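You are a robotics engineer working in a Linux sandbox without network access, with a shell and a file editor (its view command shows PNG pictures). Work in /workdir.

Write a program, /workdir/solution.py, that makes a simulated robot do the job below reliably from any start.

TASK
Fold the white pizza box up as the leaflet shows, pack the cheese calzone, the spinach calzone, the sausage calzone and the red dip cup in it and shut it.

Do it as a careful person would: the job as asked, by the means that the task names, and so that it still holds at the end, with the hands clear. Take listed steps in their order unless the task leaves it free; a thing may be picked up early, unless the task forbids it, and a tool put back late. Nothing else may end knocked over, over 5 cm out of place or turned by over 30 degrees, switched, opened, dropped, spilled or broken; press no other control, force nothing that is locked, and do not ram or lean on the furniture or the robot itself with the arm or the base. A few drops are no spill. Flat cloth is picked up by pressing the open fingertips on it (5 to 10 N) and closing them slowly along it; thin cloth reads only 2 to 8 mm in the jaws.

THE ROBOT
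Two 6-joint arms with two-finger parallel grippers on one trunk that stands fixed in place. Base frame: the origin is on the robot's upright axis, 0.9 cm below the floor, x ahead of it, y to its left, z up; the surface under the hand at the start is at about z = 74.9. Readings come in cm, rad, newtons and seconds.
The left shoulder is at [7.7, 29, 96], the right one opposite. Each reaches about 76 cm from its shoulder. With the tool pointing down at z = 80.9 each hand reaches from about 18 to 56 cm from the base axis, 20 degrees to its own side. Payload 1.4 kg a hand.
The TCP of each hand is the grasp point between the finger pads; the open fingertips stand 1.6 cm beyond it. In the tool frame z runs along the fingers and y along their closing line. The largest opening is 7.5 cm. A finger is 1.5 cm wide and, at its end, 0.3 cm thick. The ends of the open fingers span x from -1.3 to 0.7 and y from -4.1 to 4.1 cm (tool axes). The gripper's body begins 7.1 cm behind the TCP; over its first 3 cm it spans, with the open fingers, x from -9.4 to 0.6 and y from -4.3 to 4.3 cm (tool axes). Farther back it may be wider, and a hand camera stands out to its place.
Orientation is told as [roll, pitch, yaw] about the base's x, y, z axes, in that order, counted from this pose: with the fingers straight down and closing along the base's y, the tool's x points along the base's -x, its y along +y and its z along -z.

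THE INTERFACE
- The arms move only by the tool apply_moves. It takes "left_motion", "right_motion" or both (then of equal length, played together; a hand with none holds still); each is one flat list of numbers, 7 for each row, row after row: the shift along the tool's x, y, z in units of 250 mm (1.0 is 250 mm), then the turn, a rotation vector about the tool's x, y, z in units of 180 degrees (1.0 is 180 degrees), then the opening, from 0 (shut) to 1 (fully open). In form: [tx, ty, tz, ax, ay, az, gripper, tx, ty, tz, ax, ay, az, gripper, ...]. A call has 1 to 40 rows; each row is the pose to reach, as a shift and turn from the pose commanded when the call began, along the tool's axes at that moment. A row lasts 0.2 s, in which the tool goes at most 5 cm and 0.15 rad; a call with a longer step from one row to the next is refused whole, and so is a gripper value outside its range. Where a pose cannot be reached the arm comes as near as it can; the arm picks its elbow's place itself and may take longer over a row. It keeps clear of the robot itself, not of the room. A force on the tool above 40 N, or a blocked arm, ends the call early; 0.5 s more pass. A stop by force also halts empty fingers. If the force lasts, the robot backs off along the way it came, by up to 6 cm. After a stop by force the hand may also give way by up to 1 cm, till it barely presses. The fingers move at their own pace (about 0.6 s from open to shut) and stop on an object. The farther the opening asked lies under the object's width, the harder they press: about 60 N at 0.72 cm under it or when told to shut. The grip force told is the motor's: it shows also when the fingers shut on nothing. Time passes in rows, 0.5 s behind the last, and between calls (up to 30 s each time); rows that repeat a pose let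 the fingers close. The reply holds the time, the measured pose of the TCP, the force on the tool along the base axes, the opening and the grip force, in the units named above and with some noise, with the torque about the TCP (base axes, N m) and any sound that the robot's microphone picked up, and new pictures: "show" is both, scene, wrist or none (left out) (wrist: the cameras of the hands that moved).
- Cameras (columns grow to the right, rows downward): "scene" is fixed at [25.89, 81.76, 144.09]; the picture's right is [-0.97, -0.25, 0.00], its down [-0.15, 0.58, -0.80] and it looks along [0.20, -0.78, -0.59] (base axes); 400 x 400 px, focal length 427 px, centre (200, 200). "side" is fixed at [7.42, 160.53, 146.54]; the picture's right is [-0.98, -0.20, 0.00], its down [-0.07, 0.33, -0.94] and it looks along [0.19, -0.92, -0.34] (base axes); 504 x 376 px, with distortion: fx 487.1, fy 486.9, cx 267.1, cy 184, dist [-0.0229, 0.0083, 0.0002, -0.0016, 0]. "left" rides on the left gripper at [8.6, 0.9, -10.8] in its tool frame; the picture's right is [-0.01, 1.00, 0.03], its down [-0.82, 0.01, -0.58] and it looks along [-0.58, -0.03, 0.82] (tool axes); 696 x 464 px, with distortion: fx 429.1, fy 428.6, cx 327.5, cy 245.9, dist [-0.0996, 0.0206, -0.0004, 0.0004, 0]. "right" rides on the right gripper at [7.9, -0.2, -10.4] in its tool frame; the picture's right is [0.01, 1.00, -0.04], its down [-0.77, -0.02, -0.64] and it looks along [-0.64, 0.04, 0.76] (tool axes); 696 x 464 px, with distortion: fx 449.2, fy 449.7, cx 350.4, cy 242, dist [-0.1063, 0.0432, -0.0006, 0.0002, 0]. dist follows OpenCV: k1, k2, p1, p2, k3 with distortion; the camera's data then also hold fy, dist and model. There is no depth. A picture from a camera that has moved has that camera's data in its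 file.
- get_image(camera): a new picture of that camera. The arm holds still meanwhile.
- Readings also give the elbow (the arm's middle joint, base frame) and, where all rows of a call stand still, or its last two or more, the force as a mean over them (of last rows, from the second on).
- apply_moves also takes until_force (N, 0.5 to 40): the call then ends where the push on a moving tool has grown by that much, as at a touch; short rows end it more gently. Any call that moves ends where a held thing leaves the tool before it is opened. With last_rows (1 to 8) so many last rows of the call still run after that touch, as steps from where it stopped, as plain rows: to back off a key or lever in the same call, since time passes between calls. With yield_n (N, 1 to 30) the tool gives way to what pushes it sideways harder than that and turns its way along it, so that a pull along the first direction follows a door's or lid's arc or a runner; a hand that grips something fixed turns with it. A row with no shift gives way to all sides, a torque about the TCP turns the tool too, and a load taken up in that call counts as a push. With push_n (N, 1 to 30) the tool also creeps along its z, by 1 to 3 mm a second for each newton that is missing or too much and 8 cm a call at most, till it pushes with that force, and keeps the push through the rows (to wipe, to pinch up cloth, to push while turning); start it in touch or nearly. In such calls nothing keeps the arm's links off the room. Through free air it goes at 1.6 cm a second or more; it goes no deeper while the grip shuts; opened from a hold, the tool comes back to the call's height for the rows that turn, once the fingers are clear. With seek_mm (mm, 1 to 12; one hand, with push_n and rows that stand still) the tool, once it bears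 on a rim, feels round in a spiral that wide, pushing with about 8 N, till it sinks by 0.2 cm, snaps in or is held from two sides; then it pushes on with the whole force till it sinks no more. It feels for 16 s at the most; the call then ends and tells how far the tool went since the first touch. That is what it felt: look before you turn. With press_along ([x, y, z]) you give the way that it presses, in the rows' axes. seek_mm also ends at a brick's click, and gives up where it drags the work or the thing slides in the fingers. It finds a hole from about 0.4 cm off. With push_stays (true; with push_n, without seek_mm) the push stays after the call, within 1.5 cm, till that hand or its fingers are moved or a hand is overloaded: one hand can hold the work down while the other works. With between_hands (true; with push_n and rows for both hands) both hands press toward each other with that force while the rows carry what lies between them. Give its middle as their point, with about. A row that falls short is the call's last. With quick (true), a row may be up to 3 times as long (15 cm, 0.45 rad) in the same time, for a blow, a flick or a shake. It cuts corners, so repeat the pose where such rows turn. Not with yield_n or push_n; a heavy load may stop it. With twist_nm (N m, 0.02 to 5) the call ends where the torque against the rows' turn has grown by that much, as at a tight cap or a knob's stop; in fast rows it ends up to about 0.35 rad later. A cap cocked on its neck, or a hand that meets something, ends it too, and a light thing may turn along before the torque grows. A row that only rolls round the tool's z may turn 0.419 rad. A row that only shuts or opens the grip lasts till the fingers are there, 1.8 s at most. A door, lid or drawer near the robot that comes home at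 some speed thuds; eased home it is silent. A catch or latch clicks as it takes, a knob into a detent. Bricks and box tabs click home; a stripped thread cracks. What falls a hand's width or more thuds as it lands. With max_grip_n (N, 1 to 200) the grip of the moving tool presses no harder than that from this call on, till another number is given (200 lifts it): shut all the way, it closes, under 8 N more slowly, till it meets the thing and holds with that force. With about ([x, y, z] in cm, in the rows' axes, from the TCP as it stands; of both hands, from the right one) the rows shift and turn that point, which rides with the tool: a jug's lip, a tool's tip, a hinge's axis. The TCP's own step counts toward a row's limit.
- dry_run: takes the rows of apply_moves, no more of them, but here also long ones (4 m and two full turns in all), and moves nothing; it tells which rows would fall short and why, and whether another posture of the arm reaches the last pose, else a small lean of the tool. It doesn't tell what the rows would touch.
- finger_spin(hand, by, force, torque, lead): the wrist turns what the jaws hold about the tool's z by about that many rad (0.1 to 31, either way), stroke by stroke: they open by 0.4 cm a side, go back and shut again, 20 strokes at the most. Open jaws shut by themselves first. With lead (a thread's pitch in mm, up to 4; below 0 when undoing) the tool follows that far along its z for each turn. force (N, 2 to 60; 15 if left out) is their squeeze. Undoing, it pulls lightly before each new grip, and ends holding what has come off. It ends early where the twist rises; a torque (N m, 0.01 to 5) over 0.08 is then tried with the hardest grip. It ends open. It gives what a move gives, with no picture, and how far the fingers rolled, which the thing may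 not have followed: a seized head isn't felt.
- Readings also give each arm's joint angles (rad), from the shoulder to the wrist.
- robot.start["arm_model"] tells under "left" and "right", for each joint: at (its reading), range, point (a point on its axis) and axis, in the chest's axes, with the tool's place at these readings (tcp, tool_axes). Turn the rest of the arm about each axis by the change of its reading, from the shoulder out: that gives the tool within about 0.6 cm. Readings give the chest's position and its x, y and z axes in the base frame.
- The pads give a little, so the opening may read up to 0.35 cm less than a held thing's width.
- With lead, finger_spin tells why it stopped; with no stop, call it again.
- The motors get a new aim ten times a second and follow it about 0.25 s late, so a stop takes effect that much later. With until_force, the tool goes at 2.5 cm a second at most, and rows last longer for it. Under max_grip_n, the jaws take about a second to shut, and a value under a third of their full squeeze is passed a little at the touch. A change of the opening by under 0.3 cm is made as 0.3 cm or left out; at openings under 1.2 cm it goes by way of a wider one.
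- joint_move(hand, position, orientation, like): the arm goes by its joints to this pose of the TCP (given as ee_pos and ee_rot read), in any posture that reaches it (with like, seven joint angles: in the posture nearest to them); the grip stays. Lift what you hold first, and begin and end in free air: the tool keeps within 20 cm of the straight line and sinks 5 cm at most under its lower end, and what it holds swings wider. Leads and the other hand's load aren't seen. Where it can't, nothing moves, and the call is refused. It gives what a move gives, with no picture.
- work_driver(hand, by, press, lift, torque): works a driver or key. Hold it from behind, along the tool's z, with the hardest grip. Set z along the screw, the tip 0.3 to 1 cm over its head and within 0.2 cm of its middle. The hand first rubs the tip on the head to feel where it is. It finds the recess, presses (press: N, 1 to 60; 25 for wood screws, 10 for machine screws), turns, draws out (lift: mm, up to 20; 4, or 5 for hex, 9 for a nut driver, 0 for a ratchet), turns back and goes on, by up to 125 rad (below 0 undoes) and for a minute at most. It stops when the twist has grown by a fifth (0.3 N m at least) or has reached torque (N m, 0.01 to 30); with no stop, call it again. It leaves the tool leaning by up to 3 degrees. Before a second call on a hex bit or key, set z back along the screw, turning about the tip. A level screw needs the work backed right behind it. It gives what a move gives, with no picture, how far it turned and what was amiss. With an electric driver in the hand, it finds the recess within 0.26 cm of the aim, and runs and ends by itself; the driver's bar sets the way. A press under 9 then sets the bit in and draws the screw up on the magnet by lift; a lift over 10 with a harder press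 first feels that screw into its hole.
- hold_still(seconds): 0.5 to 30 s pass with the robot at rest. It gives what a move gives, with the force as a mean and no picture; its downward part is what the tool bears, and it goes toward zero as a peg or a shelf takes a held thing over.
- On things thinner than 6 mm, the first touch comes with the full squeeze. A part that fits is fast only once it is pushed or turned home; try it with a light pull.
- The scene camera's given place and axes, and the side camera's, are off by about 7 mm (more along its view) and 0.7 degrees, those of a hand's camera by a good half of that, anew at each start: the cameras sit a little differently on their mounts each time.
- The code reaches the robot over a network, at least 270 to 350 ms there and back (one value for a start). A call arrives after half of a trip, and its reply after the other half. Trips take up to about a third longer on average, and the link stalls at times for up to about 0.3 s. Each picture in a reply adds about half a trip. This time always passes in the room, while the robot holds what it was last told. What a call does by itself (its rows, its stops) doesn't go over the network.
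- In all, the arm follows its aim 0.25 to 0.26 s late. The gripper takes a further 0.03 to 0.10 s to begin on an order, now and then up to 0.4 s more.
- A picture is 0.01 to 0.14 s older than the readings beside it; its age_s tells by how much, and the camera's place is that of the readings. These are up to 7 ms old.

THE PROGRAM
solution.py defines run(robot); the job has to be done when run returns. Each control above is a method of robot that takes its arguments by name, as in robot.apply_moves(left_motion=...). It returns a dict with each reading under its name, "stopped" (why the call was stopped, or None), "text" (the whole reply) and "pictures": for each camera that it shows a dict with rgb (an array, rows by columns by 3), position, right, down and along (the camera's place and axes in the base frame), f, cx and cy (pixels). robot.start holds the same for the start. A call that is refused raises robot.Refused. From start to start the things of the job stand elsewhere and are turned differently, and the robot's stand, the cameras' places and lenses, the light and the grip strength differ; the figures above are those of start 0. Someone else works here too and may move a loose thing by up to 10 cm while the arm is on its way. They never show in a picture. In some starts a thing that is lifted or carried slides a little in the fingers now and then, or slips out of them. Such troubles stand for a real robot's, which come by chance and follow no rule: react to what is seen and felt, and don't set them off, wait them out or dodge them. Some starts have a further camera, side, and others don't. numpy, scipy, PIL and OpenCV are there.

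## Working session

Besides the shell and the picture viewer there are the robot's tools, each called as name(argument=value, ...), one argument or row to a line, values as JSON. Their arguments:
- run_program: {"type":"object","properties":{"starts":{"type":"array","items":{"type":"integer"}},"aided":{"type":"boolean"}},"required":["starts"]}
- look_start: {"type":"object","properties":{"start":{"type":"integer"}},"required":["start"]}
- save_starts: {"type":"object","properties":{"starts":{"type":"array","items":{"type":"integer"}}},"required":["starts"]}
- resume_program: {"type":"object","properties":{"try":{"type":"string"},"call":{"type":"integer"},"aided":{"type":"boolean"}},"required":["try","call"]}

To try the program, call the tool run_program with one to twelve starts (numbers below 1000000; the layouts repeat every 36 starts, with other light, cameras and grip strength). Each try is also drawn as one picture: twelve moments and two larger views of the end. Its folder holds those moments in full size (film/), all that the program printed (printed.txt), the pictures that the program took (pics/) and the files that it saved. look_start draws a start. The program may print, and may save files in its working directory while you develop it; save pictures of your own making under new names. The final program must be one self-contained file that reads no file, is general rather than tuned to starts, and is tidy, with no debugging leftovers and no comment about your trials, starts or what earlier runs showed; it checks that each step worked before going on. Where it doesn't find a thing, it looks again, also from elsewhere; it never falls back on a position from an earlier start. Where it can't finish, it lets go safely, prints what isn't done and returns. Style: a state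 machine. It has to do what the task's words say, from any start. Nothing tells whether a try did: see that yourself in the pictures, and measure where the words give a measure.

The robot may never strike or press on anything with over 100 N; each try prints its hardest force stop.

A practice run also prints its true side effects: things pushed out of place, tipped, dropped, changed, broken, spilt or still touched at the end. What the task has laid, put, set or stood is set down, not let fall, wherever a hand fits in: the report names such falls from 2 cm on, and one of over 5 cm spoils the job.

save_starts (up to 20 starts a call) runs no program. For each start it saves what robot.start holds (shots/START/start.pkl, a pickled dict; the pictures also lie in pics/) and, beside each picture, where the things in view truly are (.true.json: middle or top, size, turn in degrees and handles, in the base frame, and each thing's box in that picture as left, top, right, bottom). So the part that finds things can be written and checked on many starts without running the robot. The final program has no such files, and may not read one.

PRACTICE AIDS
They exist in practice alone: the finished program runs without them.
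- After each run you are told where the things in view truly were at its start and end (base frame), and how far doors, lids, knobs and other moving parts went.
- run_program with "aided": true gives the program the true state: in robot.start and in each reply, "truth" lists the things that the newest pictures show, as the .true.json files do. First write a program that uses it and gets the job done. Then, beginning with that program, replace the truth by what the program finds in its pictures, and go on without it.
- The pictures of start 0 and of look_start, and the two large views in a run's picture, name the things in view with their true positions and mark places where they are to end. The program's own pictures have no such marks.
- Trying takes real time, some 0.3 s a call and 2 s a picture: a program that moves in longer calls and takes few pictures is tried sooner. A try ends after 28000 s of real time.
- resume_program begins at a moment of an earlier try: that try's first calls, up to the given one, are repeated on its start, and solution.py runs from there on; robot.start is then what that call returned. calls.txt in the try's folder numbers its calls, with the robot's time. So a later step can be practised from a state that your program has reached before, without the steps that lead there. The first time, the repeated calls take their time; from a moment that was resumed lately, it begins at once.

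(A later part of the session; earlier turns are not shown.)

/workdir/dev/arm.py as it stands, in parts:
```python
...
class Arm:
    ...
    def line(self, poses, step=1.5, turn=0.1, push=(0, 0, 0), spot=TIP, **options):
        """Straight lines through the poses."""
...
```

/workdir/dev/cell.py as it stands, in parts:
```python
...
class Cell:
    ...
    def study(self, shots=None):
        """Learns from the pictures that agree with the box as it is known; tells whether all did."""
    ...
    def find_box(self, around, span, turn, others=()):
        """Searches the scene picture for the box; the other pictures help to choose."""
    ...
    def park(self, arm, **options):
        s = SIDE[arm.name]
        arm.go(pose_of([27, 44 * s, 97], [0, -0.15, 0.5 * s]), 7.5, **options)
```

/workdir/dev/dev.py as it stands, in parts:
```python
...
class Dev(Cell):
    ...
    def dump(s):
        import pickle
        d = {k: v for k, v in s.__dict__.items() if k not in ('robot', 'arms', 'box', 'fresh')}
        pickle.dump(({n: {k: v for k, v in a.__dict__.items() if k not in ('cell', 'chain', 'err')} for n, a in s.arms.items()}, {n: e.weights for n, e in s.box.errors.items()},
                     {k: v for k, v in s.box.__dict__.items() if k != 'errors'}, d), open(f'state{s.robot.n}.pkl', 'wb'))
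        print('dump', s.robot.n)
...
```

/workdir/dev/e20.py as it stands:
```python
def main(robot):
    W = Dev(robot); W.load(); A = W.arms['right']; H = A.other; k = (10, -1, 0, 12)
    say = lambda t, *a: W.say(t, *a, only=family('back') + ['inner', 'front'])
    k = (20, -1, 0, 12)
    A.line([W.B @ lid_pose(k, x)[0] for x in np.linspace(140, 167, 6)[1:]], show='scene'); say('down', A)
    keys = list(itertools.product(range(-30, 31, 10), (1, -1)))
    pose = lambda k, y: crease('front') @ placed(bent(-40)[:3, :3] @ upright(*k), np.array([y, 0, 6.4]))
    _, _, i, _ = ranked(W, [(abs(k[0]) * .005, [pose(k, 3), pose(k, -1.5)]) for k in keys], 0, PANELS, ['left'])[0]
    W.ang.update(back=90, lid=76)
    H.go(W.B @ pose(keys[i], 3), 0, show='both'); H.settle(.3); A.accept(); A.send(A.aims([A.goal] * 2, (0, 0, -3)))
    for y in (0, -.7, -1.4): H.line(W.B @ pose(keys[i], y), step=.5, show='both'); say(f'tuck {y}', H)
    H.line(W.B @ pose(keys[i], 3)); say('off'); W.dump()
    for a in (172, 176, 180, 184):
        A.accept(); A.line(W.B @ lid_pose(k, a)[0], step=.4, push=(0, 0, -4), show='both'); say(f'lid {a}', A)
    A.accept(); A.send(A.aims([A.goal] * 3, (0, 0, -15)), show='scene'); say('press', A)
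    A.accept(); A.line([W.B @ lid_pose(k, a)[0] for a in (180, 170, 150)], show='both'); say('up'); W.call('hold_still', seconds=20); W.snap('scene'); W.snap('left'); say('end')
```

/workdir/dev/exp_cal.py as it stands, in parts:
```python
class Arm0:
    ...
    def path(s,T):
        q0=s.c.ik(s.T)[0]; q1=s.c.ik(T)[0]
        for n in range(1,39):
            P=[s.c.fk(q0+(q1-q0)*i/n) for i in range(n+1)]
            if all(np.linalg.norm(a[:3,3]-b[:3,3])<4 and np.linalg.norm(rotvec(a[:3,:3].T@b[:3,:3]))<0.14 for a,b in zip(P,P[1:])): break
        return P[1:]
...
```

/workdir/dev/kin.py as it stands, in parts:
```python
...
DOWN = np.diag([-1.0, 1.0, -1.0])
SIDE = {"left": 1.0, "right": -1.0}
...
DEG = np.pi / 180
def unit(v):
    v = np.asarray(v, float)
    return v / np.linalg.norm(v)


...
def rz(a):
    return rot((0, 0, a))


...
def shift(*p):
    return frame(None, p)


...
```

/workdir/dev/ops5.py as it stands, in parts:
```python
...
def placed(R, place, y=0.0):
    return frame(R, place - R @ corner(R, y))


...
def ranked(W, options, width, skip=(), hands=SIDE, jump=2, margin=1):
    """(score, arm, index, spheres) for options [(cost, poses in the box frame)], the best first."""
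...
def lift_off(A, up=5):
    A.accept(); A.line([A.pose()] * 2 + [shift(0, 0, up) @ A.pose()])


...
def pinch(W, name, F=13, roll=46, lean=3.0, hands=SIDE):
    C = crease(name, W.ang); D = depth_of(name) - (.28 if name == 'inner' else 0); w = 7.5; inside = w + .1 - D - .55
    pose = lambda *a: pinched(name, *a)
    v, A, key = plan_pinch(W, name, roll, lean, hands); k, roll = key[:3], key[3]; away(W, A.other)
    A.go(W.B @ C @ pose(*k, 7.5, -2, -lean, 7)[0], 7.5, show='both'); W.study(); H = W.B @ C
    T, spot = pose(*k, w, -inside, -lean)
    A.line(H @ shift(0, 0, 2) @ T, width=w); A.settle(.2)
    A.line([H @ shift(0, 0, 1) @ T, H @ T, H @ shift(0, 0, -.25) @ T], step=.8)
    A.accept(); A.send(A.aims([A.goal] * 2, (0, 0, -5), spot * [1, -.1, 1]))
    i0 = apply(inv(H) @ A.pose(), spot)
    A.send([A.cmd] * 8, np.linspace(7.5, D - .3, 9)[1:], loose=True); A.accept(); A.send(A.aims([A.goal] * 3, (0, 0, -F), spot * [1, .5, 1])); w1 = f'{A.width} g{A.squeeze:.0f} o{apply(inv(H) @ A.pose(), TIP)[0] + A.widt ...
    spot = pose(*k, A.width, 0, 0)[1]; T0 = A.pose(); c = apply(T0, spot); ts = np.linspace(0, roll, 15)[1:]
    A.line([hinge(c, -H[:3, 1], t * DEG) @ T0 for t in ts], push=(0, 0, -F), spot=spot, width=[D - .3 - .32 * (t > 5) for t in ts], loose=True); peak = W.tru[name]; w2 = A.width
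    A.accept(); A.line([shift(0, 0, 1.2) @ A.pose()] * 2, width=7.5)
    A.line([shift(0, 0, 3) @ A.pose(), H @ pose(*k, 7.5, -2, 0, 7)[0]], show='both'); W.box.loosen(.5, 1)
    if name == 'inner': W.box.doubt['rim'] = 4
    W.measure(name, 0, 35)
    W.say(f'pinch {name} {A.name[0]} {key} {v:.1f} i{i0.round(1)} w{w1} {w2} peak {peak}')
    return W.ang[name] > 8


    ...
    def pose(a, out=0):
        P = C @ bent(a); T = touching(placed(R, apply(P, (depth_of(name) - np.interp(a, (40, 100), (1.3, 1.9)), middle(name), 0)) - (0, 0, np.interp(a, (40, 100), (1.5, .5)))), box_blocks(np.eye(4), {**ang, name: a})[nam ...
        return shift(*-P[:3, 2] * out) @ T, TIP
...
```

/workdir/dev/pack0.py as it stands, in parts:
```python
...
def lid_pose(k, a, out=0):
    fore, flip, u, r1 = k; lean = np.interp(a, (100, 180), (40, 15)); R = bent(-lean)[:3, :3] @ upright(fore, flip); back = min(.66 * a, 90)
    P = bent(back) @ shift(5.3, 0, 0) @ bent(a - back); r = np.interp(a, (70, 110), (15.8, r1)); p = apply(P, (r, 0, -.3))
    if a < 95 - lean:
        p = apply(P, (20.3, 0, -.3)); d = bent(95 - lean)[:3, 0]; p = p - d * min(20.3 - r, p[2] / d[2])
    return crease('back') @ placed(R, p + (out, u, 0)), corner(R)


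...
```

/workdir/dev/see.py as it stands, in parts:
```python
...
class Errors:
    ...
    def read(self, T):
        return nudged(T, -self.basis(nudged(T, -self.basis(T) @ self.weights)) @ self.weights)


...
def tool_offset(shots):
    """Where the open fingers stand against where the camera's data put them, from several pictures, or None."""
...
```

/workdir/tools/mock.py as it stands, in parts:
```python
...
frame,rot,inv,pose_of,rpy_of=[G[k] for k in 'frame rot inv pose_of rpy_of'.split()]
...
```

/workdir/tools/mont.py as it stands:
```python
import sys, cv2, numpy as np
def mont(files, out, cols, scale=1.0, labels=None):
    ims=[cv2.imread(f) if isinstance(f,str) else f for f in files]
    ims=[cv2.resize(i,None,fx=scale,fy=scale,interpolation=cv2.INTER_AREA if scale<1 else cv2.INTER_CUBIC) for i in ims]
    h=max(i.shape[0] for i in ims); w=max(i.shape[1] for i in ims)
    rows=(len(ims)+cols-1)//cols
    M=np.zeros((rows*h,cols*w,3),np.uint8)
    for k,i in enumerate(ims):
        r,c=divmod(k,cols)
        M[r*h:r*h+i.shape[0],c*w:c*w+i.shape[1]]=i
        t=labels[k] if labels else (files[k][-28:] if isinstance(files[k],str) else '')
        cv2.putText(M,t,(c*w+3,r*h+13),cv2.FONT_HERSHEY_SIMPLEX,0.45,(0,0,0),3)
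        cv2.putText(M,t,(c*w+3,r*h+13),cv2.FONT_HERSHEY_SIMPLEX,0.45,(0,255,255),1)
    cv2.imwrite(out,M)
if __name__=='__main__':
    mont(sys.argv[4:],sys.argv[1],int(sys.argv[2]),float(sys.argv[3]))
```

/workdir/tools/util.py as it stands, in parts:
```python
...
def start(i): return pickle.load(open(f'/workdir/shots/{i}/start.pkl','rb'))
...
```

resume_program(
  try="061_start18",
  call=498,
  aided=true,
)

```text
start 18: the program ran to its end; ended at 1237 s after 16 calls; force stops 0; side effects: calzone box lid is still touched; picture: runs/062_start18/film.png
truly, at the start (base frame, cm): white pizza box middle [39.9, 17.2, 74.6], turned 179.0 degrees; cheese calzone middle [41.4, 52.7, 75.5], turned -9.0 degrees; white pizza box inside top [39.9, 17.0, 74.7], turned 179.0 degrees; spinach calzone middle [53.3, 48.8, 75.5], turned 56.0 degrees; sausage calzone middle [35.0, -42.9, 75.5], turned 136.0 degrees; red dip cup middle [29.2, -29.8, 75.7], turned 164.0 degrees; white pizza box right front ear middle [27.4, 30.8, 74.6], turned to -0.0 degrees (shut 90.0, open 0.0); white pizza box right side middle [27.1, 17.5, 74.6], turned to 0.0 degrees (shut 90.0, open 0.0); white pizza box front wall middle [40.2, 30.5, 74.6], turned to -0.0 degrees (shut 90.0, open 0.0); white pizza box wall top middle [40.3, 33.5, 74.6], turned to -0.0 degrees (shut 90.0, open 0.0); white pizza box inner wall middle [40.4, 36.4, 74.6], turned to 0.0 degrees (shut 90.0, open 0.0); white pizza box lid flap middle [39.0, -21.3, 74.6], turned to 0.0 degrees (shut 90.0, open 0.0); white pizza box right back ear middle [26.8, 4.3, 74.6], turned to 0.0 degrees (shut 90.0, open 0.0); white pizza box left front ear middle [53.0, 30.1, 74.6], turned to -0.0 degrees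 (shut 90.0, open 0.0); white pizza box back wall middle [39.6, 3.9, 74.6], turned to -0.0 degrees (shut 90.0, open 0.0); white pizza box left side middle [52.7, 16.9, 74.6], turned to 0.0 degrees (shut 90.0, open 0.0)
truly, at the end (base frame, cm): white pizza box middle [42.4, 9.4, 74.6], turned -179.0 degrees; cheese calzone middle [47.4, 6.2, 75.8], turned 91.0 degrees; white pizza box inside top [42.4, 9.3, 74.7], turned -179.0 degrees; spinach calzone middle [53.3, 48.8, 75.5], turned 56.0 degrees; sausage calzone middle [37.3, 12.5, 75.8], turned -89.0 degrees; red dip cup middle [39.2, 4.0, 76.0], turned -44.0 degrees; white pizza box lid middle [42.5, 6.6, 85.5], turned to 62.4 degrees (shut 90.0, open 0.0); white pizza box wall top middle [42.2, 19.8, 79.9], turned to 81.8 degrees (shut 90.0, open 0.0); white pizza box front wall middle [42.2, 20.1, 77.2], turned to 89.5 degrees (shut 90.0, open 0.0); white pizza box inner wall middle [42.2, 19.4, 77.4], turned to 97.3 degrees (shut 90.0, open 0.0); white pizza box lid flap middle [42.3, 16.4, 89.5], turned to 85.7 degrees (shut 90.0, open 0.0); white pizza box right lid wing middle [32.7, 7.9, 84.0], turned to 88.6 degrees (shut 90.0, open 0.0); white pizza box left lid wing middle [51.9, 8.2, 84.0], turned to 95.7 degrees (shut 90.0, open 0.0); white pizza box back wall middle [42.6, -1.5, 77.2], turned to 83.5 degrees (shut 90.0, open 0.0); white pizza box right back ear middle [35.3, -1.0, 77.3], turned to 91.3 degrees (shut 90.0, open 0.0); white pizza box right side middle [32.2, 9.2, 77.2], turned to 89.0 degrees (shut 90.0, open 0.0)
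truly, parts that move: white pizza box right front ear turns from 90 (shut) to 0 (open) degrees: -0 at the start, -0 to -0 on the way, -0 at the end; white pizza box right side turns from 90 (shut) to 0 (open) degrees: 0 at the start, 0 to 89 on the way, 89 at the end; white pizza box front wall turns from 90 (shut) to 0 (open) degrees: -0 at the start, -0 to 90.5 on the way, 89.5 at the end; white pizza box wall top turns from 90 (shut) to 0 (open) degrees: -0 at the start, -0 to 85.1 on the way, 81.8 at the end; white pizza box inner wall turns from 90 (shut) to 0 (open) degrees: 0 at the start, 0 to 97.3 on the way, 97.3 at the end; white pizza box lid flap turns from 90 (shut) to 0 (open) degrees: 0 at the start, 0 to 120.9 on the way, 85.7 at the end; white pizza box right back ear turns from 90 (shut) to 0 (open) degrees: 0 at the start, 0 to 94 on the way, 91.3 at the end; white pizza box left front ear turns from 90 (shut) to 0 (open) degrees: -0 at the start, -0 to 90 on the way, 89.6 at the end
[499] down back=91 flap=86 front=90 inner=97 lid=73 wing+=89 wing-=96 | r [-0.2 -1.1  8.7] F[5. 5. 0.] w0.0 | 41.4 8.5 179.0 
[502] tuck 0 back=89 flap=103 front=90 inner=97 lid=78 wing+=89 wing-=96 | l [  0.8 -10.9   6.3] F[-5. -3. -3.] w0.0 | 41.4 8.5 179.0 
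[503] tuck -0.7 back=88 flap=114 front=90 inner=97 lid=79 wing+=89 wing-=96 | l [  0.8 -10.1   6.3] F[-5. -4. -1.] w0.0 | 41.4 8.5 179.0 
[504] tuck -1.4 back=87 flap=121 front=90 inner=97 lid=80 wing+=89 wing-=96 | l [ 0.8 -9.5  6.4] F[-2. -2. -2.] w0.0 | 41.4 8.5 179.0 
[505] off back=87 flap=86 front=90 inner=97 lid=80 wing+=89 wing-=96 | 41.4 8.5 179.0 
dump 505
[506] lid 172 back=87 flap=86 front=90 inner=97 lid=80 wing+=89 wing-=96 | r [-0.1 -0.7  7.9] F[5. 6. 7.] w0.0 | 41.4 8.5 179.0 
[507] lid 176 back=91 flap=90 front=90 inner=97 lid=76 wing+=89 wing-=96 | r [-0.5 -1.4  7.9] F[ 6.  9. 10.] w0.0 | 41.8 8.9 -180.0 
[508] lid 180 back=91 flap=89 front=90 inner=97 lid=76 wing+=89 wing-=96 | r [-1.1 -2.   7.8] F[ 5.  7. 12.] w0.0 | 42.4 9.4 -179.0 
[509] lid 184 back=91 flap=88 front=90 inner=97 lid=76 wing+=89 wing-=96 | r [-1.  -2.1  7.7] F[ 3.  5. 16.] w0.0 | 42.4 9.4 -179.0 
[510] press back=90 flap=88 front=90 inner=97 lid=76 wing+=89 wing-=96 | r [-0.8 -2.   7.5] F[-0.  1. 22.] w0.0 | 42.4 9.4 -179.0 
[511] up back=84 flap=86 front=90 inner=97 lid=62 wing+=89 wing-=96 | 42.4 9.4 -179.0 
[514] end back=84 flap=86 front=90 inner=97 lid=62 wing+=89 wing-=96 | 42.4 9.4 -179.0 
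calls 514 cpu 0.7
```

```bash
cd /workdir && python3 - <<'E'
s=open('dev/e20.py').read()
s=s.replace("(0, -.7, -1.4)","(-.2,)").replace("    H.line(W.B @ pose(keys[i], 3)); say('off')","    A.line(W.B @ lid_pose(k, 174)[0], step=.4, push=(0, 0, -3), show='both'); say('in', A)\n    H.line(W.B @ pose(keys[i], 3), show='both'); say('off')").replace("(172, 176, 180, 184)","(177, 180, 183)").replace("(180, 170, 150)","(180, 170, 150, 130)")
open('dev/e20.py','w').write(s)
E
./mk kin cam box solid see arm cell dev blob ops5 tries pack0 e20
```

```text
(no output)
```

resume_program(
  try="061_start18",
  call=498,
  aided=true,
)

```text
start 18: the program ran to its end; ended at 1233 s after 14 calls; force stops 0; side effects: none; picture: runs/063_start18/film.png
truly, at the start (base frame, cm): white pizza box middle [39.9, 17.2, 74.6], turned 179.0 degrees; cheese calzone middle [41.4, 52.7, 75.5], turned -9.0 degrees; white pizza box inside top [39.9, 17.0, 74.7], turned 179.0 degrees; spinach calzone middle [53.3, 48.8, 75.5], turned 56.0 degrees; sausage calzone middle [35.0, -42.9, 75.5], turned 136.0 degrees; red dip cup middle [29.2, -29.8, 75.7], turned 164.0 degrees; white pizza box right front ear middle [27.4, 30.8, 74.6], turned to -0.0 degrees (shut 90.0, open 0.0); white pizza box right side middle [27.1, 17.5, 74.6], turned to 0.0 degrees (shut 90.0, open 0.0); white pizza box front wall middle [40.2, 30.5, 74.6], turned to -0.0 degrees (shut 90.0, open 0.0); white pizza box wall top middle [40.3, 33.5, 74.6], turned to -0.0 degrees (shut 90.0, open 0.0); white pizza box inner wall middle [40.4, 36.4, 74.6], turned to 0.0 degrees (shut 90.0, open 0.0); white pizza box lid flap middle [39.0, -21.3, 74.6], turned to 0.0 degrees (shut 90.0, open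 0.0); white pizza box right back ear middle [26.8, 4.3, 74.6], turned to 0.0 degrees (shut 90.0, open 0.0); white pizza box left front ear middle [53.0, 30.1, 74.6], turned to -0.0 degrees (shut 90.0, open 0.0); white pizza box back wall middle [39.6, 3.9, 74.6], turned to -0.0 degrees (shut 90.0, open 0.0); white pizza box left side middle [52.7, 16.9, 74.6], turned to 0.0 degrees (shut 90.0, open 0.0)
truly, at the end (base frame, cm): white pizza box middle [41.3, 8.4, 74.6], turned 179.0 degrees; spinach calzone middle [53.3, 48.8, 75.5], turned 56.0 degrees; red dip cup middle [37.9, 3.1, 76.0], turned -46.0 degrees; white pizza box wall top middle [41.4, 18.8, 79.9], turned to 81.7 degrees (shut 90.0, open 0.0); white pizza box lid flap middle [41.4, 17.9, 78.6], turned to 89.4 degrees (shut 90.0, open 0.0); white pizza box front wall middle [41.4, 19.1, 77.2], turned to 89.5 degrees (shut 90.0, open 0.0); white pizza box inner wall middle [41.4, 18.4, 77.4], turned to 97.4 degrees (shut 90.0, open 0.0); white pizza box lid middle [41.3, 7.7, 80.3], turned to 89.8 degrees (shut 90.0, open 0.0); white pizza box back wall middle [41.2, -2.3, 77.2], turned to 87.6 degrees (shut 90.0, open 0.0); white pizza box right back ear middle [34.0, -1.8, 77.3], turned to 91.4 degrees (shut 90.0, open 0.0); white pizza box right lid wing middle [31.6, 8.3, 78.2], turned to 88.6 degrees (shut 90.0, open 0.0); white pizza box left lid wing middle [50.8, 8.1, 78.2], turned to 95.8 degrees (shut 90.0, open 0.0); white pizza box right side middle [31.1, 8.5, 77.2], turned to 89.6 degrees (shut 90.0, open 0.0); white pizza box left side middle [51.5, 8.3, 77.2], turned to 89.6 degrees (shut 90.0, open 0.0); leaflet middle [77.7, 4.6, 87.7], turned -97.0 degrees
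truly, parts that move: white pizza box right front ear turns from 90 (shut) to 0 (open) degrees: -0 at the start, -0 to -0 on the way, -0 at the end; white pizza box right side turns from 90 (shut) to 0 (open) degrees: 0 at the start, 0 to 89.6 on the way, 89.6 at the end; white pizza box front wall turns from 90 (shut) to 0 (open) degrees: -0 at the start, -0 to 90.5 on the way, 89.5 at the end; white pizza box wall top turns from 90 (shut) to 0 (open) degrees: -0 at the start, -0 to 81.8 on the way, 81.7 at the end; white pizza box inner wall turns from 90 (shut) to 0 (open) degrees: 0 at the start, 0 to 97.4 on the way, 97.4 at the end; white pizza box lid flap turns from 90 (shut) to 0 (open) degrees: 0 at the start, 0 to 106.6 on the way, 89.4 at the end; white pizza box right back ear turns from 90 (shut) to 0 (open) degrees: 0 at the start, 0 to 94.6 on the way, 91.4 at the end; white pizza box left front ear turns from 90 (shut) to 0 (open) degrees: -0 at the start, -0 to -0 on the way, -0 at the end
[499] down back=91 flap=86 front=90 inner=97 lid=74 wing+=89 wing-=96 | r [-0.1 -1.1  8.7] F[5. 5. 0.] w0.0 | 41.3 8.5 179.0 
[502] tuck -0.2 back=90 flap=90 front=90 lid=76 wing+=89 wing-=96 | l [  0.8 -11.7   6.5] F[-4. -8.  0.] w0.0 | 41.3 8.5 179.0 
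[503] in back=88 flap=107 front=90 lid=84 wing+=89 wing-=96 | r [-0.1 -0.8  7. ] F[5. 6. 4.] w0.0 | 41.3 8.5 179.0 
[504] off back=88 flap=90 front=90 inner=97 lid=89 wing+=89 wing-=96 | 41.3 8.4 179.0 
dump 504
[505] lid 177 back=90 flap=89 front=90 inner=97 lid=91 wing+=89 wing-=96 | r [ 0.  -0.8  5.4] F[4. 4. 1.] w0.0 | 41.3 8.4 179.0 
[506] lid 180 back=91 flap=89 front=90 inner=97 lid=91 wing+=89 wing-=96 | r [ 0.  -0.8  5.3] F[7. 7. 5.] w0.0 | 41.3 8.4 179.0 
[507] lid 183 back=91 flap=89 front=90 inner=97 lid=91 wing+=89 wing-=96 | r [ 0.  -0.9  5.2] F[2. 4. 7.] w0.0 | 41.3 8.4 179.0 
[508] press back=91 flap=89 front=90 inner=97 lid=91 wing+=89 wing-=96 | r [ 0.3 -0.8  4.9] F[ 2.  3. 18.] w0.0 | 41.3 8.4 179.0 
[509] up back=88 flap=89 front=90 inner=97 lid=90 wing+=89 wing-=96 | 41.3 8.4 179.0 
[512] end back=88 flap=89 front=90 inner=97 lid=90 wing+=89 wing-=96 | 41.3 8.4 179.0 
calls 512 cpu 0.6
```

```bash
cd /workdir; python3 tools/mont.py tmp/a.png 3 0.8 $(ls runs/063*/pics/*.png | tail -2) $(ls runs/063*/film/*.png | tail -1)
```

```text
(no output)
```

View /workdir/tmp/a.png

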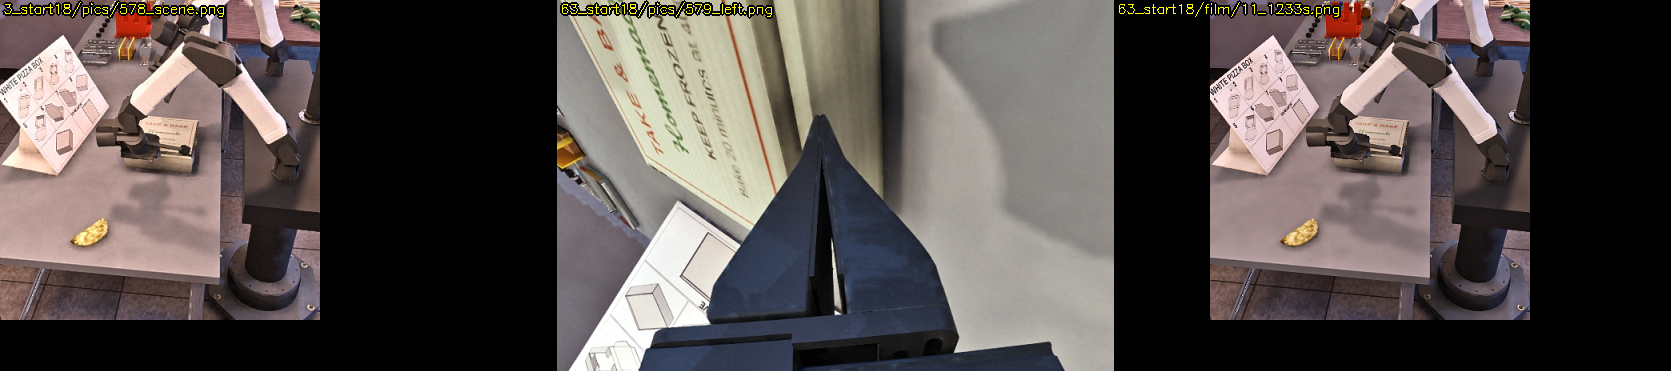

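```bash
cd /workdir && python3 - <<'E'
import sys; sys.path.insert(0,'tools')
from util import *; from mont import mont
mont([start(i)['pictures']['scene']['rgb'][:,:,::-1].copy() for i in range(36)],'tmp/a.png',7,.66,[str(i) for i in range(36)])
print(sum('side' in start(i)['pictures'] for i in range(36)))
E
```

```text
36
```

View /workdir/tmp/a.png

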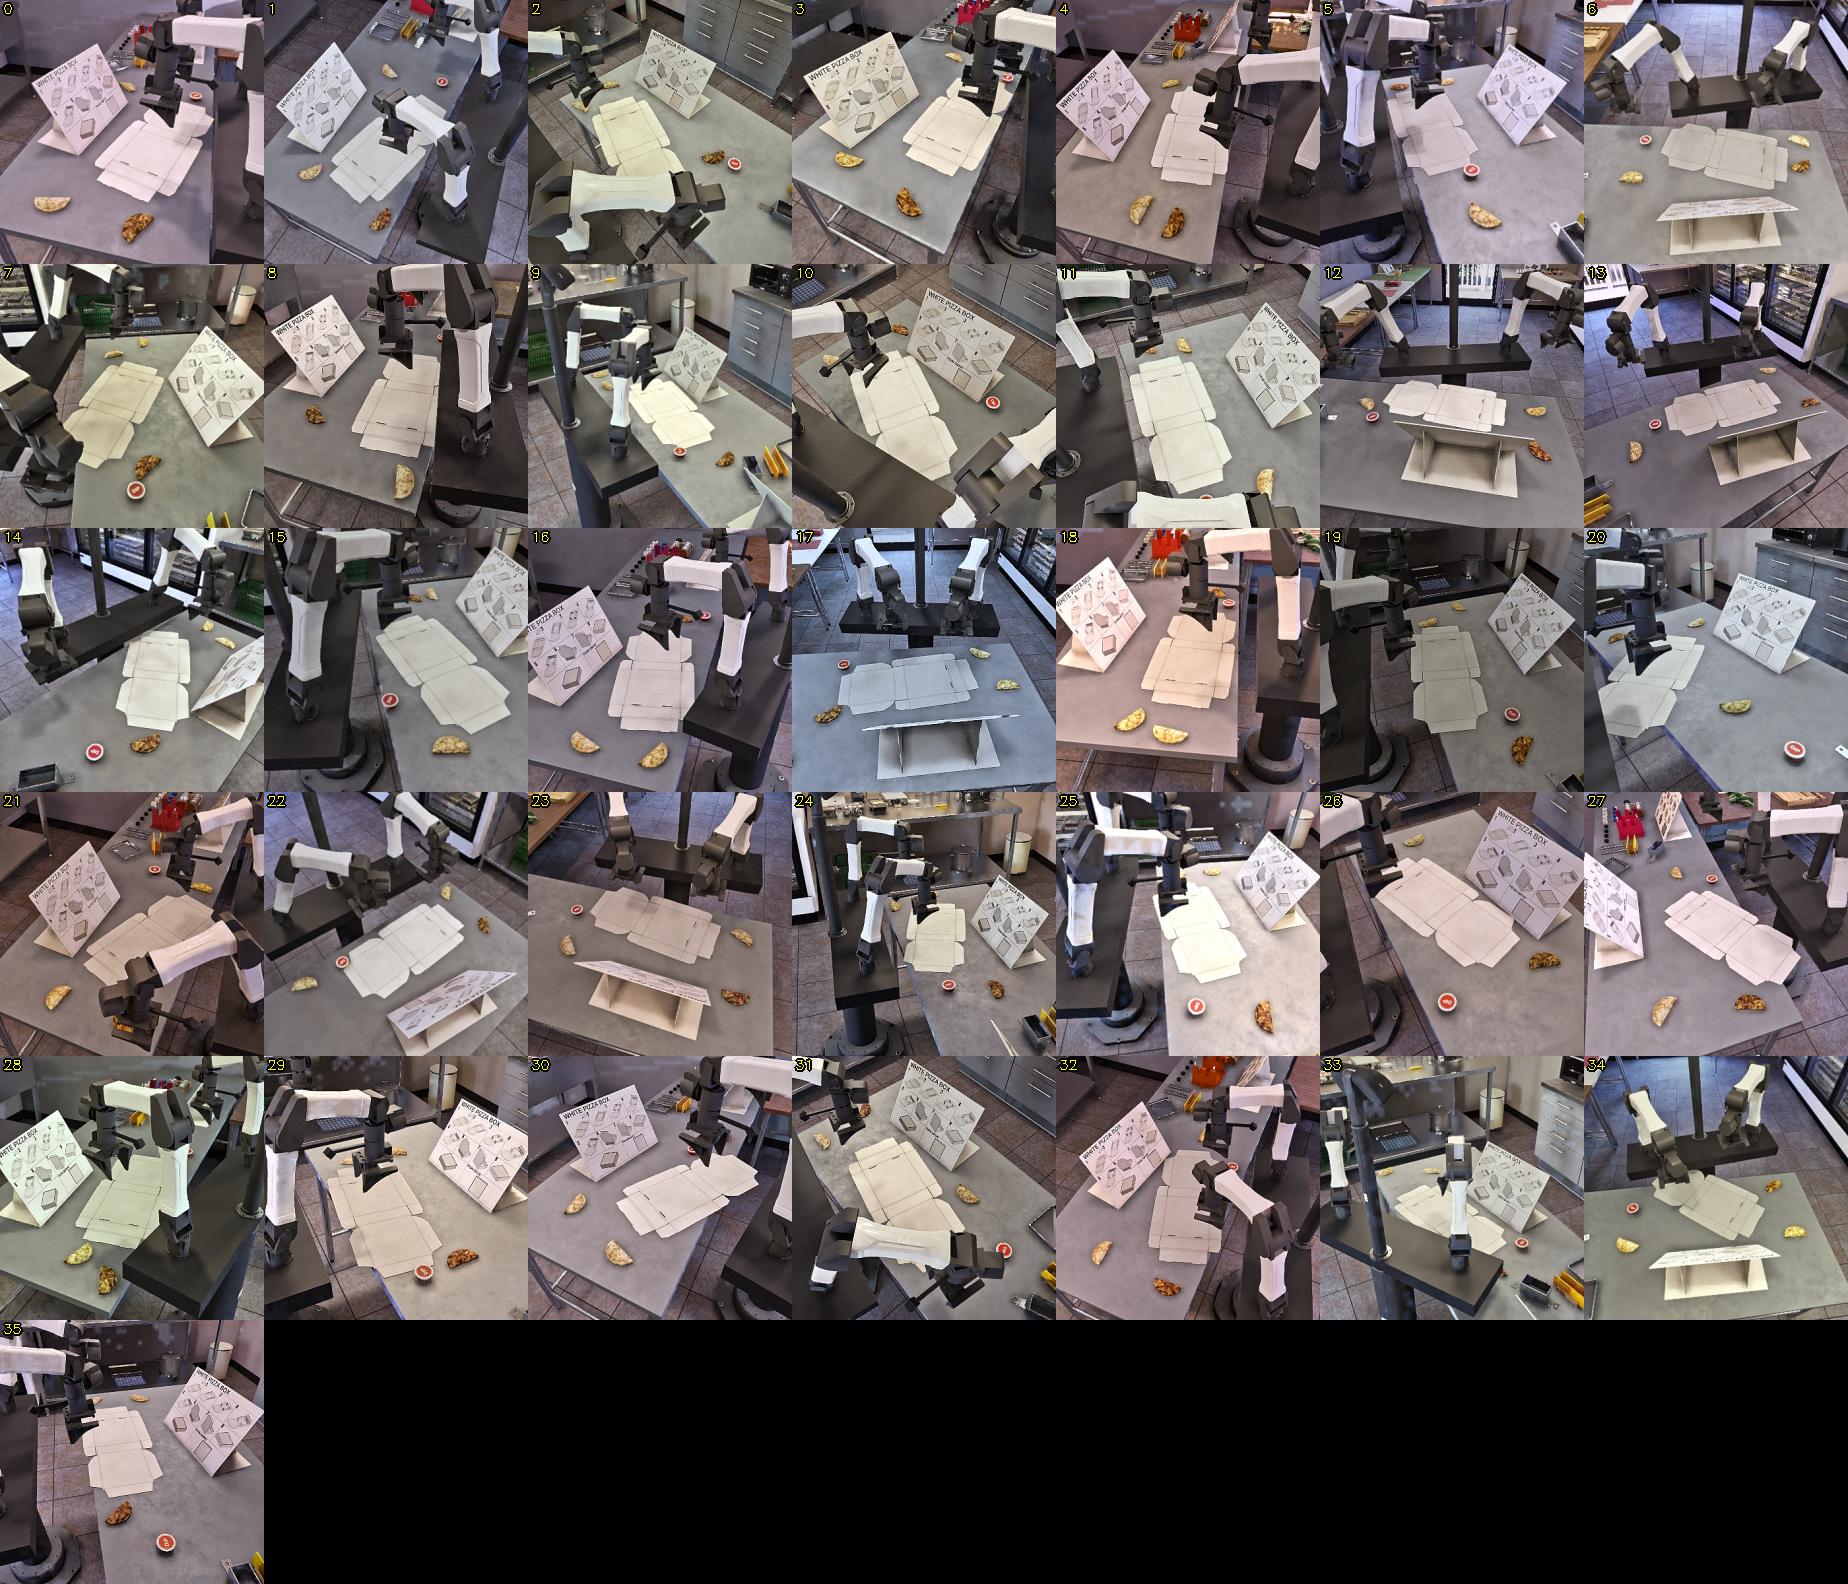

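```bash
cd /workdir && cat > dev/e21.py <<'E'
def views(arm, point, distance):
    sight = unit(arm.mount[:3, :3] @ (0, -0.22, 1))
    spot = arm.mount[:3, 3] + distance * sight
    return [(np.arccos(-R[2] @ sight) * .6, frame(R, point - R @ spot)) for _, R in STANCES]


def main(robot):
    W = Dev(robot)
    first = [s for s in W.fresh if s.camera in SIDE]
    for s in first: W.arms[s.camera].mount = s.mount
    for A in W.arms.values(): W.park(A)
    W.find_box(shift(41, 7, 74.3), 26, 180, first)
    for A in W.arms.values():
        shots = [s for s in first if s.camera == A.name]
        for h, spins in ((15, (0, 180)), (11, (90, 270)), (12, (45, 135, 225, 315))):
            opts = [(t * .01 + abs(y - 3) * .01, [placed(rot(Y * -t * DEG) @ rz(s * DEG) @ DOWN, np.array([0, y, h]))]) for t in (0, 15) for s in spins for y in (-8, 12, 20)]
            for _, _, i, _ in ranked(W, opts, 7.5, (), [A.name])[:1]:
                A.go(W.B @ opts[i][1][0], 7.5, show='wrist'); W.study(); shots += W.fresh
        W.things['leaflet'] = (np.eye(4), (50, -50, 0), (100, 50, W.table + 27))
        for x, y, d in ((32, 12, 45), (66, 4, 55), (58, 42, 48), (36, 52, 45)):
            opts = [(c, [inv(W.B) @ T]) for c, T in views(A, np.array([x, y * SIDE[A.name], W.table]), d)]
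            v, _, i, _ = ranked(W, opts, 7.5, (), [A.name])[0]
            A.go(W.B @ opts[i][1][0], 7.5, show='wrist'); W.study(); shots += W.fresh
            if MOCK: print(round(v, 2), round(opts[i][0] / .6 / DEG), A.pose()[:3, 3].round(), A.q.round(1))
        A.offset = tool_offset(shots); print(A.name[0], None if A.offset is None else A.offset[:3, 3].round(1), end=' ')
        if A.offset is None: A.offset = np.eye(4)
        del W.things['leaflet']; W.park(A)
    W.dump()
E
./mk kin cam box solid see arm cell dev ops5 tries e21; python3 tools/mock.py 18 27
```

```text
0.61 22 [ 25.  22. 104.] [-0.9 -0.6  2.2  1.2 -0.4  1.5]
0.58 40 [ 40.   4. 108.] [-0.5  0.2  1.3  1.1  0.1 -1.3]
0.7 29 [ 40.  41. 105.] [-0.  -0.2  2.   0.8 -0.5  1.7]
0.78 21 [ 31.  43. 105.] [ 0.9 -0.3  2.   1.1  0.4 -1.6]
l [0. 0. 0.] 0.52 18 [ 25. -18. 105.] [ 1.1 -0.5  2.1  1.3  0.5 -1.3]
0.57 41 [ 40.  -9. 107.] [ 0.4  0.1  1.4  1.1 -0.2  1.2]
0.81 18 [ 47. -41. 108.] [-0.   0.2  1.3  1.2  0.3 -1.7]
0.75 24 [ 27. -43. 104.] [-1.  -0.4  2.1  1.2 -0.4  1.4]
r [0. 0. 0.] dump 18
calls 18 cpu 0.7
0.53 39 [ 14.  15. 101.] [-0.9 -0.9  2.3  1.2 -0.  -1.7]
0.61 38 [ 47.  19. 109.] [-0.4  0.2  1.2  1.2 -0.2  1.2]
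0.79 20 [ 46.  42. 107.] [ 0.   0.2  1.4  1.1 -0.3  1.7]
0.78 21 [ 27.  44. 104.] [ 1.  -0.3  2.   1.2  0.4 -1.4]
l [0. 0. 0.] 0.54 36 [ 16. -16. 102.] [ 0.6 -0.9  2.3  1.2 -0.1  1.4]
0.61 38 [ 44. -17. 108.] [ 0.5  0.2  1.3  1.2  0.3 -1.1]
0.77 22 [ 44. -39. 107.] [ 0.   0.1  1.6  1.1  0.4 -1.6]
0.73 20 [ 22. -54. 103.] [-1.5 -0.1  2.   1.2 -0.7  1.6]
r [0. 0. 0.] dump 18
calls 18 cpu 0.6
```

```bash
cd /workdir && cat >> dev/e21.py <<'E'
    W.things = dict(W.tthings); s = -np.sign(W.B[0, 0]); tag = '+' if s > 0 else '-'
    W.things['leaflet'] = (W.B, (-40 * s - 20, -30, 0), (-40 * s + 20, 50, 27))
    for name in ('side' + tag, 'inner', 'wing' + tag, 'flap'):
        try: pinch(W, name)
        except Fault as e:
            print(name, str(e)[:80])
            if 'no ' not in str(e):
                for A in W.arms.values(): lift_off(A)
E
sed -i "s/peak {peak}')/peak {peak} {W.ang[name]:.0f}', only=[name])/" dev/ops5.py
./mk kin cam box solid see arm cell dev ops5 tries e21; python3 tools/mock.py 1 | tail -6
```

```text
r [0. 0. 0.] dump 20
[29] pinch side+ r (-20, 1, 3, 36) 0.4 i[-1.7  3.  -0.2] w5.0200000000000005 g10 o-0.7 4.7 peak 0.0 22 side+=0 | 44.6 11.2 159.0 
[39] pinch inner l (0, 1, 0, 36) 0.5 i[-1.9  0.  -0.1] w4.970000000000001 g10 o-0.9 4.65 peak 0.0 22 inner=0 | 44.6 11.2 159.0 
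wing+ no pinch
[49] pinch flap r (0, -1, 0, 46) 0.4 i[-2.6 -0.  -0.1] w4.160000000000001 g10 o-1.1 3.8400000000000007 peak 0.0 22 flap=0 | 44.6 11.2 159.0 
calls 49 cpu 1.7
```

run_program(
  starts=[37,38,40,42,43,46,50,57,63,65,70,71],
  aided=true,
)

```text
start 37: the program ran to its end; ended at 197 s after 61 calls; force stops 0; side effects: none; picture: runs/064_start37/film.png
truly, at the start (base frame, cm): white pizza box middle [44.6, 11.2, 73.4], turned 159.0 degrees; cheese calzone middle [59.7, -37.8, 74.3], turned -35.0 degrees; white pizza box inside top [44.6, 11.1, 73.6], turned 159.0 degrees; spinach calzone middle [69.2, 30.2, 74.3], turned 45.0 degrees; sausage calzone middle [31.9, 38.5, 74.3], turned 71.0 degrees; red dip cup middle [30.1, -39.9, 74.6], turned -95.0 degrees; white pizza box right side middle [32.6, 15.8, 73.4], turned to 0.0 degrees (shut 90.0, open 0.0); white pizza box right back ear middle [28.0, 3.4, 73.4], turned to 0.0 degrees (shut 90.0, open 0.0); white pizza box right front ear middle [37.3, 28.2, 73.4], turned to -0.0 degrees (shut 90.0, open 0.0); white pizza box lid flap middle [31.1, -24.8, 73.4], turned to 0.0 degrees (shut 90.0, open 0.0); white pizza box back wall middle [39.9, -1.2, 73.4], turned to -0.0 degrees (shut 90.0, open 0.0); white pizza box front wall middle [49.3, 23.7, 73.4], turned to -0.0 degrees (shut 90.0, open 0.0); white pizza box wall top middle [50.4, 26.5, 73.4], turned to -0.0 degrees (shut 90.0, open 0.0); white pizza box inner wall middle [51.4, 29.3, 73.4], turned to 0.0 degrees (shut 90.0, open 0.0); white pizza box right lid wing middle [24.2, -9.4, 73.4], turned to 0.0 degrees (shut 90.0, open 0.0); white pizza box left side middle [56.6, 6.7, 73.4], turned to 0.0 degrees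 (shut 90.0, open 0.0)
truly, at the end (base frame, cm): white pizza box middle [45.9, 11.2, 73.5], turned 160.0 degrees; cheese calzone middle [59.7, -37.8, 74.3], turned -35.0 degrees; white pizza box inside top [45.8, 11.0, 73.6], turned 160.0 degrees; spinach calzone middle [69.2, 30.2, 74.3], turned 45.0 degrees; sausage calzone middle [31.9, 38.5, 74.3], turned 71.0 degrees; red dip cup middle [30.1, -39.9, 74.6], turned -95.0 degrees; white pizza box lid flap middle [32.5, -24.9, 73.8], turned to 10.1 degrees (shut 90.0, open 0.0); white pizza box lid middle [36.8, -13.3, 73.4], turned to 0.0 degrees (shut 90.0, open 0.0); white pizza box right lid wing middle [25.7, -9.6, 74.2], turned to 19.6 degrees (shut 90.0, open 0.0); white pizza box left lid wing middle [47.7, -17.8, 73.5], turned to 0.3 degrees (shut 90.0, open 0.0); white pizza box back wall middle [41.2, -1.3, 73.4], turned to 0.0 degrees (shut 90.0, open 0.0); white pizza box right back ear middle [29.3, 3.2, 73.5], turned to 0.0 degrees (shut 90.0, open 0.0); white pizza box left back ear middle [53.3, -5.7, 73.5], turned to 0.0 degrees (shut 90.0, open 0.0); white pizza box right front ear middle [38.5, 28.1, 73.5], turned to 0.1 degrees (shut 90.0, open 0.0); white pizza box right side middle [33.8, 15.6, 73.5], turned to 0.1 degrees (shut 90.0, open 0.0); white pizza box inner wall middle [52.5, 29.2, 73.7], turned to 6.5 degrees (shut 90.0, open 0.0)
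truly, parts that move: white pizza box right side turns from 90 (shut) to 0 (open) degrees: 0 at the start, 0 to 0.6 on the way, 0.1 at the end; white pizza box right back ear turns from 90 (shut) to 0 (open) degrees: 0 at the start, 0 to 0 on the way, 0 at the end; white pizza box right front ear turns from 90 (shut) to 0 (open) degrees: -0 at the start, -0 to 0.1 on the way, 0.1 at the end; white pizza box lid flap turns from 90 (shut) to 0 (open) degrees: 0 at the start, 0 to 35.8 on the way, 10.1 at the end; white pizza box back wall turns from 90 (shut) to 0 (open) degrees: -0 at the start, -0 to -0 on the way, 0 at the end; white pizza box front wall turns from 90 (shut) to 0 (open) degrees: -0 at the start, -0.1 to -0 on the way, 0 at the end; white pizza box wall top turns from 90 (shut) to 0 (open) degrees: -0 at the start, -0.4 to 9.9 on the way, -0.4 at the end; white pizza box inner wall turns from 90 (shut) to 0 (open) degrees: 0 at the start, 0 to 25.4 on the way, 6.5 at the end
l [0.  0.3 0.2] r [ 0.  -0.3 -0.9] dump 19
[29] pinch side+ r (-20, 1, 3, 36) 0.4 i[-1.7  2.8 -0. ] w5.13 g3 o-0.2 4.68 peak 0.1 1 side+=0 | 45.3 10.9 159.0 
[40] pinch inner l (0, 1, 0, 36) 0.5 i[-1.6 -0.2  0.2] w5.04 g4 o-0.1 4.8 peak 25.4 14 inner=6 | 45.2 10.5 159.0 
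[51] pinch wing+ r (0, 1, -4, 46) 0.2 i[-2.6 23.5  0.1] w4.23 g7 o-0.5 4.14 peak 46.1 17 wing+=20 | 45.6 10.6 160.0 
[61] pinch flap r (0, -1, 0, 36) 0.4 i[-2.6 -0.1  0.1] w4.32 g8 o-0.5 4.08 peak 35.8 11 flap=10 | 45.9 11.2 160.0 
calls 61 cpu 6.7

start 38: the program ran to its end; ended at 193 s after 61 calls; force stops 0; side effects: none; picture: runs/064_start38/film.png
truly, at the start (base frame, cm): white pizza box middle [49.5, 4.4, 74.9], turned 162.0 degrees; cheese calzone middle [40.6, 34.6, 75.8], turned -76.0 degrees; white pizza box inside top [49.4, 4.3, 75.0], turned 162.0 degrees; spinach calzone middle [61.3, 38.4, 75.8], turned -29.0 degrees; sausage calzone middle [67.7, -34.7, 75.8], turned 156.0 degrees; red dip cup middle [70.8, -42.8, 76.0], turned -67.0 degrees; white pizza box right side middle [37.3, 8.4, 74.9], turned to 0.0 degrees (shut 90.0, open 0.0); white pizza box right front ear middle [41.4, 21.0, 74.9], turned to 0.0 degrees (shut 90.0, open 0.0); white pizza box lid flap middle [37.7, -32.2, 74.9], turned to 0.0 degrees (shut 90.0, open 0.0); white pizza box right back ear middle [33.2, -4.3, 74.9], turned to 0.0 degrees (shut 90.0, open 0.0); white pizza box front wall middle [53.6, 17.1, 74.9], turned to -0.0 degrees (shut 90.0, open 0.0); white pizza box wall top middle [54.5, 20.0, 74.9], turned to -0.0 degrees (shut 90.0, open 0.0); white pizza box inner wall middle [55.4, 22.8, 74.9], turned to -0.0 degrees (shut 90.0, open 0.0); white pizza box back wall middle [45.4, -8.3, 74.9], turned to -0.0 degrees (shut 90.0, open 0.0); white pizza box lid middle [41.5, -20.4, 74.9], turned to 0.0 degrees (shut 90.0, open 0.0); white pizza box left lid wing middle [52.6, -24.4, 74.9], turned to 0.0 degrees (shut 90.0,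 open 0.0)
truly, at the end (base frame, cm): white pizza box middle [43.5, 6.2, 74.9], turned 172.0 degrees; cheese calzone middle [40.6, 34.8, 75.8], turned -76.0 degrees; white pizza box inside top [43.5, 6.0, 75.0], turned 172.0 degrees; spinach calzone middle [61.3, 38.4, 75.8], turned -29.0 degrees; sausage calzone middle [67.7, -34.7, 75.8], turned 156.0 degrees; red dip cup middle [70.8, -42.8, 76.0], turned -67.0 degrees; white pizza box lid flap middle [38.1, -31.9, 74.9], turned to 0.0 degrees (shut 90.0, open 0.0); white pizza box lid middle [39.8, -19.7, 74.9], turned to 0.0 degrees (shut 90.0, open 0.0); white pizza box right lid wing middle [28.1, -18.4, 74.9], turned to 0.8 degrees (shut 90.0, open 0.0); white pizza box left lid wing middle [51.5, -21.7, 74.9], turned to 0.0 degrees (shut 90.0, open 0.0); white pizza box back wall middle [41.6, -7.0, 74.9], turned to 0.1 degrees (shut 90.0, open 0.0); white pizza box right back ear middle [29.0, -5.1, 75.1], turned to 0.0 degrees (shut 90.0, open 0.0); white pizza box left back ear middle [54.3, -8.8, 74.9], turned to 0.1 degrees (shut 90.0, open 0.0); white pizza box right front ear middle [32.8, 21.1, 75.1], turned to -0.0 degrees (shut 90.0, open 0.0); white pizza box inner wall middle [46.3, 25.2, 75.0], turned to 3.5 degrees (shut 90.0, open 0.0); white pizza box wall top middle [45.9, 22.3, 74.9], turned to -1.0 degrees (shut 90.0, open 0.0)
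truly, parts that move: white pizza box right side turns from 90 (shut) to 0 (open) degrees: 0 at the start, 0 to 4.6 on the way, 4.5 at the end; white pizza box right front ear turns from 90 (shut) to 0 (open) degrees: 0 at the start, 0 to 0 on the way, -0 at the end; white pizza box lid flap turns from 90 (shut) to 0 (open) degrees: 0 at the start, 0 to 1.1 on the way, 0 at the end; white pizza box right back ear turns from 90 (shut) to 0 (open) degrees: 0 at the start, 0 to 0 on the way, 0 at the end; white pizza box front wall turns from 90 (shut) to 0 (open) degrees: -0 at the start, -0.4 to -0 on the way, -0.3 at the end; white pizza box wall top turns from 90 (shut) to 0 (open) degrees: -0 at the start, -1.5 to -0 on the way, -1 at the end; white pizza box inner wall turns from 90 (shut) to 0 (open) degrees: -0 at the start, -0 to 3.5 on the way, 3.5 at the end; white pizza box back wall turns from 90 (shut) to 0 (open) degrees: -0 at the start, -1.2 to 0.1 on the way, 0.1 at the end
l [-0.1  0.2 -0.2] r [ 0.3  0.2 -0.4] dump 17
[28] pinch side+ r (-20, 1, 3, 36) 0.3 i[-1.7  3.  -0.2] w5.1 g2 o-0.4 4.62 peak 1.3 2 side+=2 | 50.0 4.3 162.0 
[40] pinch inner l (-10, 1, 2.5, 36) 0.4 i[-1.8  2.4  0.2] w5.07 g3 o-0.1 4.62 peak 3.4 1 inner=3 | 49.9 3.7 162.0 
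  look 51 right -15 0.38 [-0.66  0.47  0.03]
[51] pinch wing+ r (0, 1, 0, 36) 0.4 i[-2.6 27.5 -0.1] w4.08 g0 o-0.2 3.71 peak 1.1 35 wing+=1 | 43.3 5.7 172.0 
  look 52 scene -14 0.34 [-0.2   0.13  0.07]
  look 52 right -27 0.24 [1.31 0.85 0.13]
  look 61 right -24 0.26 [1.07 0.46 0.06]
[61] pinch flap r (0, -1, 0, 36) 0.4 i[-2.7  0.1 -0. ] w4.28 g4 o-0.9 3.81 peak 0.0 12 flap=0 | 43.5 6.2 172.0 
calls 61 cpu 6.4

start 40: the program ran to its end; ended at 160 s after 47 calls; force stops 0; side effects: none; picture: runs/064_start40/film.png
truly, at the start (base frame, cm): white pizza box middle [47.8, 12.9, 74.3], turned -167.0 degrees; cheese calzone middle [53.7, 49.6, 75.2], turned -90.0 degrees; white pizza box inside top [47.8, 12.7, 74.5], turned -167.0 degrees; spinach calzone middle [75.0, -23.3, 75.2], turned -135.0 degrees; sausage calzone middle [39.8, 50.2, 75.2], turned 90.0 degrees; red dip cup middle [49.9, -36.9, 75.5], turned 29.0 degrees; white pizza box right front ear middle [32.3, 22.9, 74.3], turned to -0.0 degrees (shut 90.0, open 0.0); white pizza box front wall middle [44.7, 25.9, 74.3], turned to -0.0 degrees (shut 90.0, open 0.0); white pizza box wall top middle [44.0, 28.8, 74.3], turned to -0.0 degrees (shut 90.0, open 0.0); white pizza box right side middle [35.3, 10.0, 74.3], turned to 0.0 degrees (shut 90.0, open 0.0); white pizza box inner wall middle [43.3, 31.6, 74.3], turned to 0.0 degrees (shut 90.0, open 0.0); white pizza box left front ear middle [57.2, 28.8, 74.3], turned to -0.0 degrees (shut 90.0, open 0.0); white pizza box right lid wing middle [42.4, -15.6, 74.3], turned to 0.0 degrees (shut 90.0, open 0.0); white pizza box right back ear middle [38.4, -2.9, 74.3], turned to 0.0 degrees (shut 90.0, open 0.0); white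 pizza box left side middle [60.2, 15.9, 74.3], turned to 0.0 degrees (shut 90.0, open 0.0); white pizza box back wall middle [50.9, -0.1, 74.3], turned to -0.0 degrees (shut 90.0, open 0.0)
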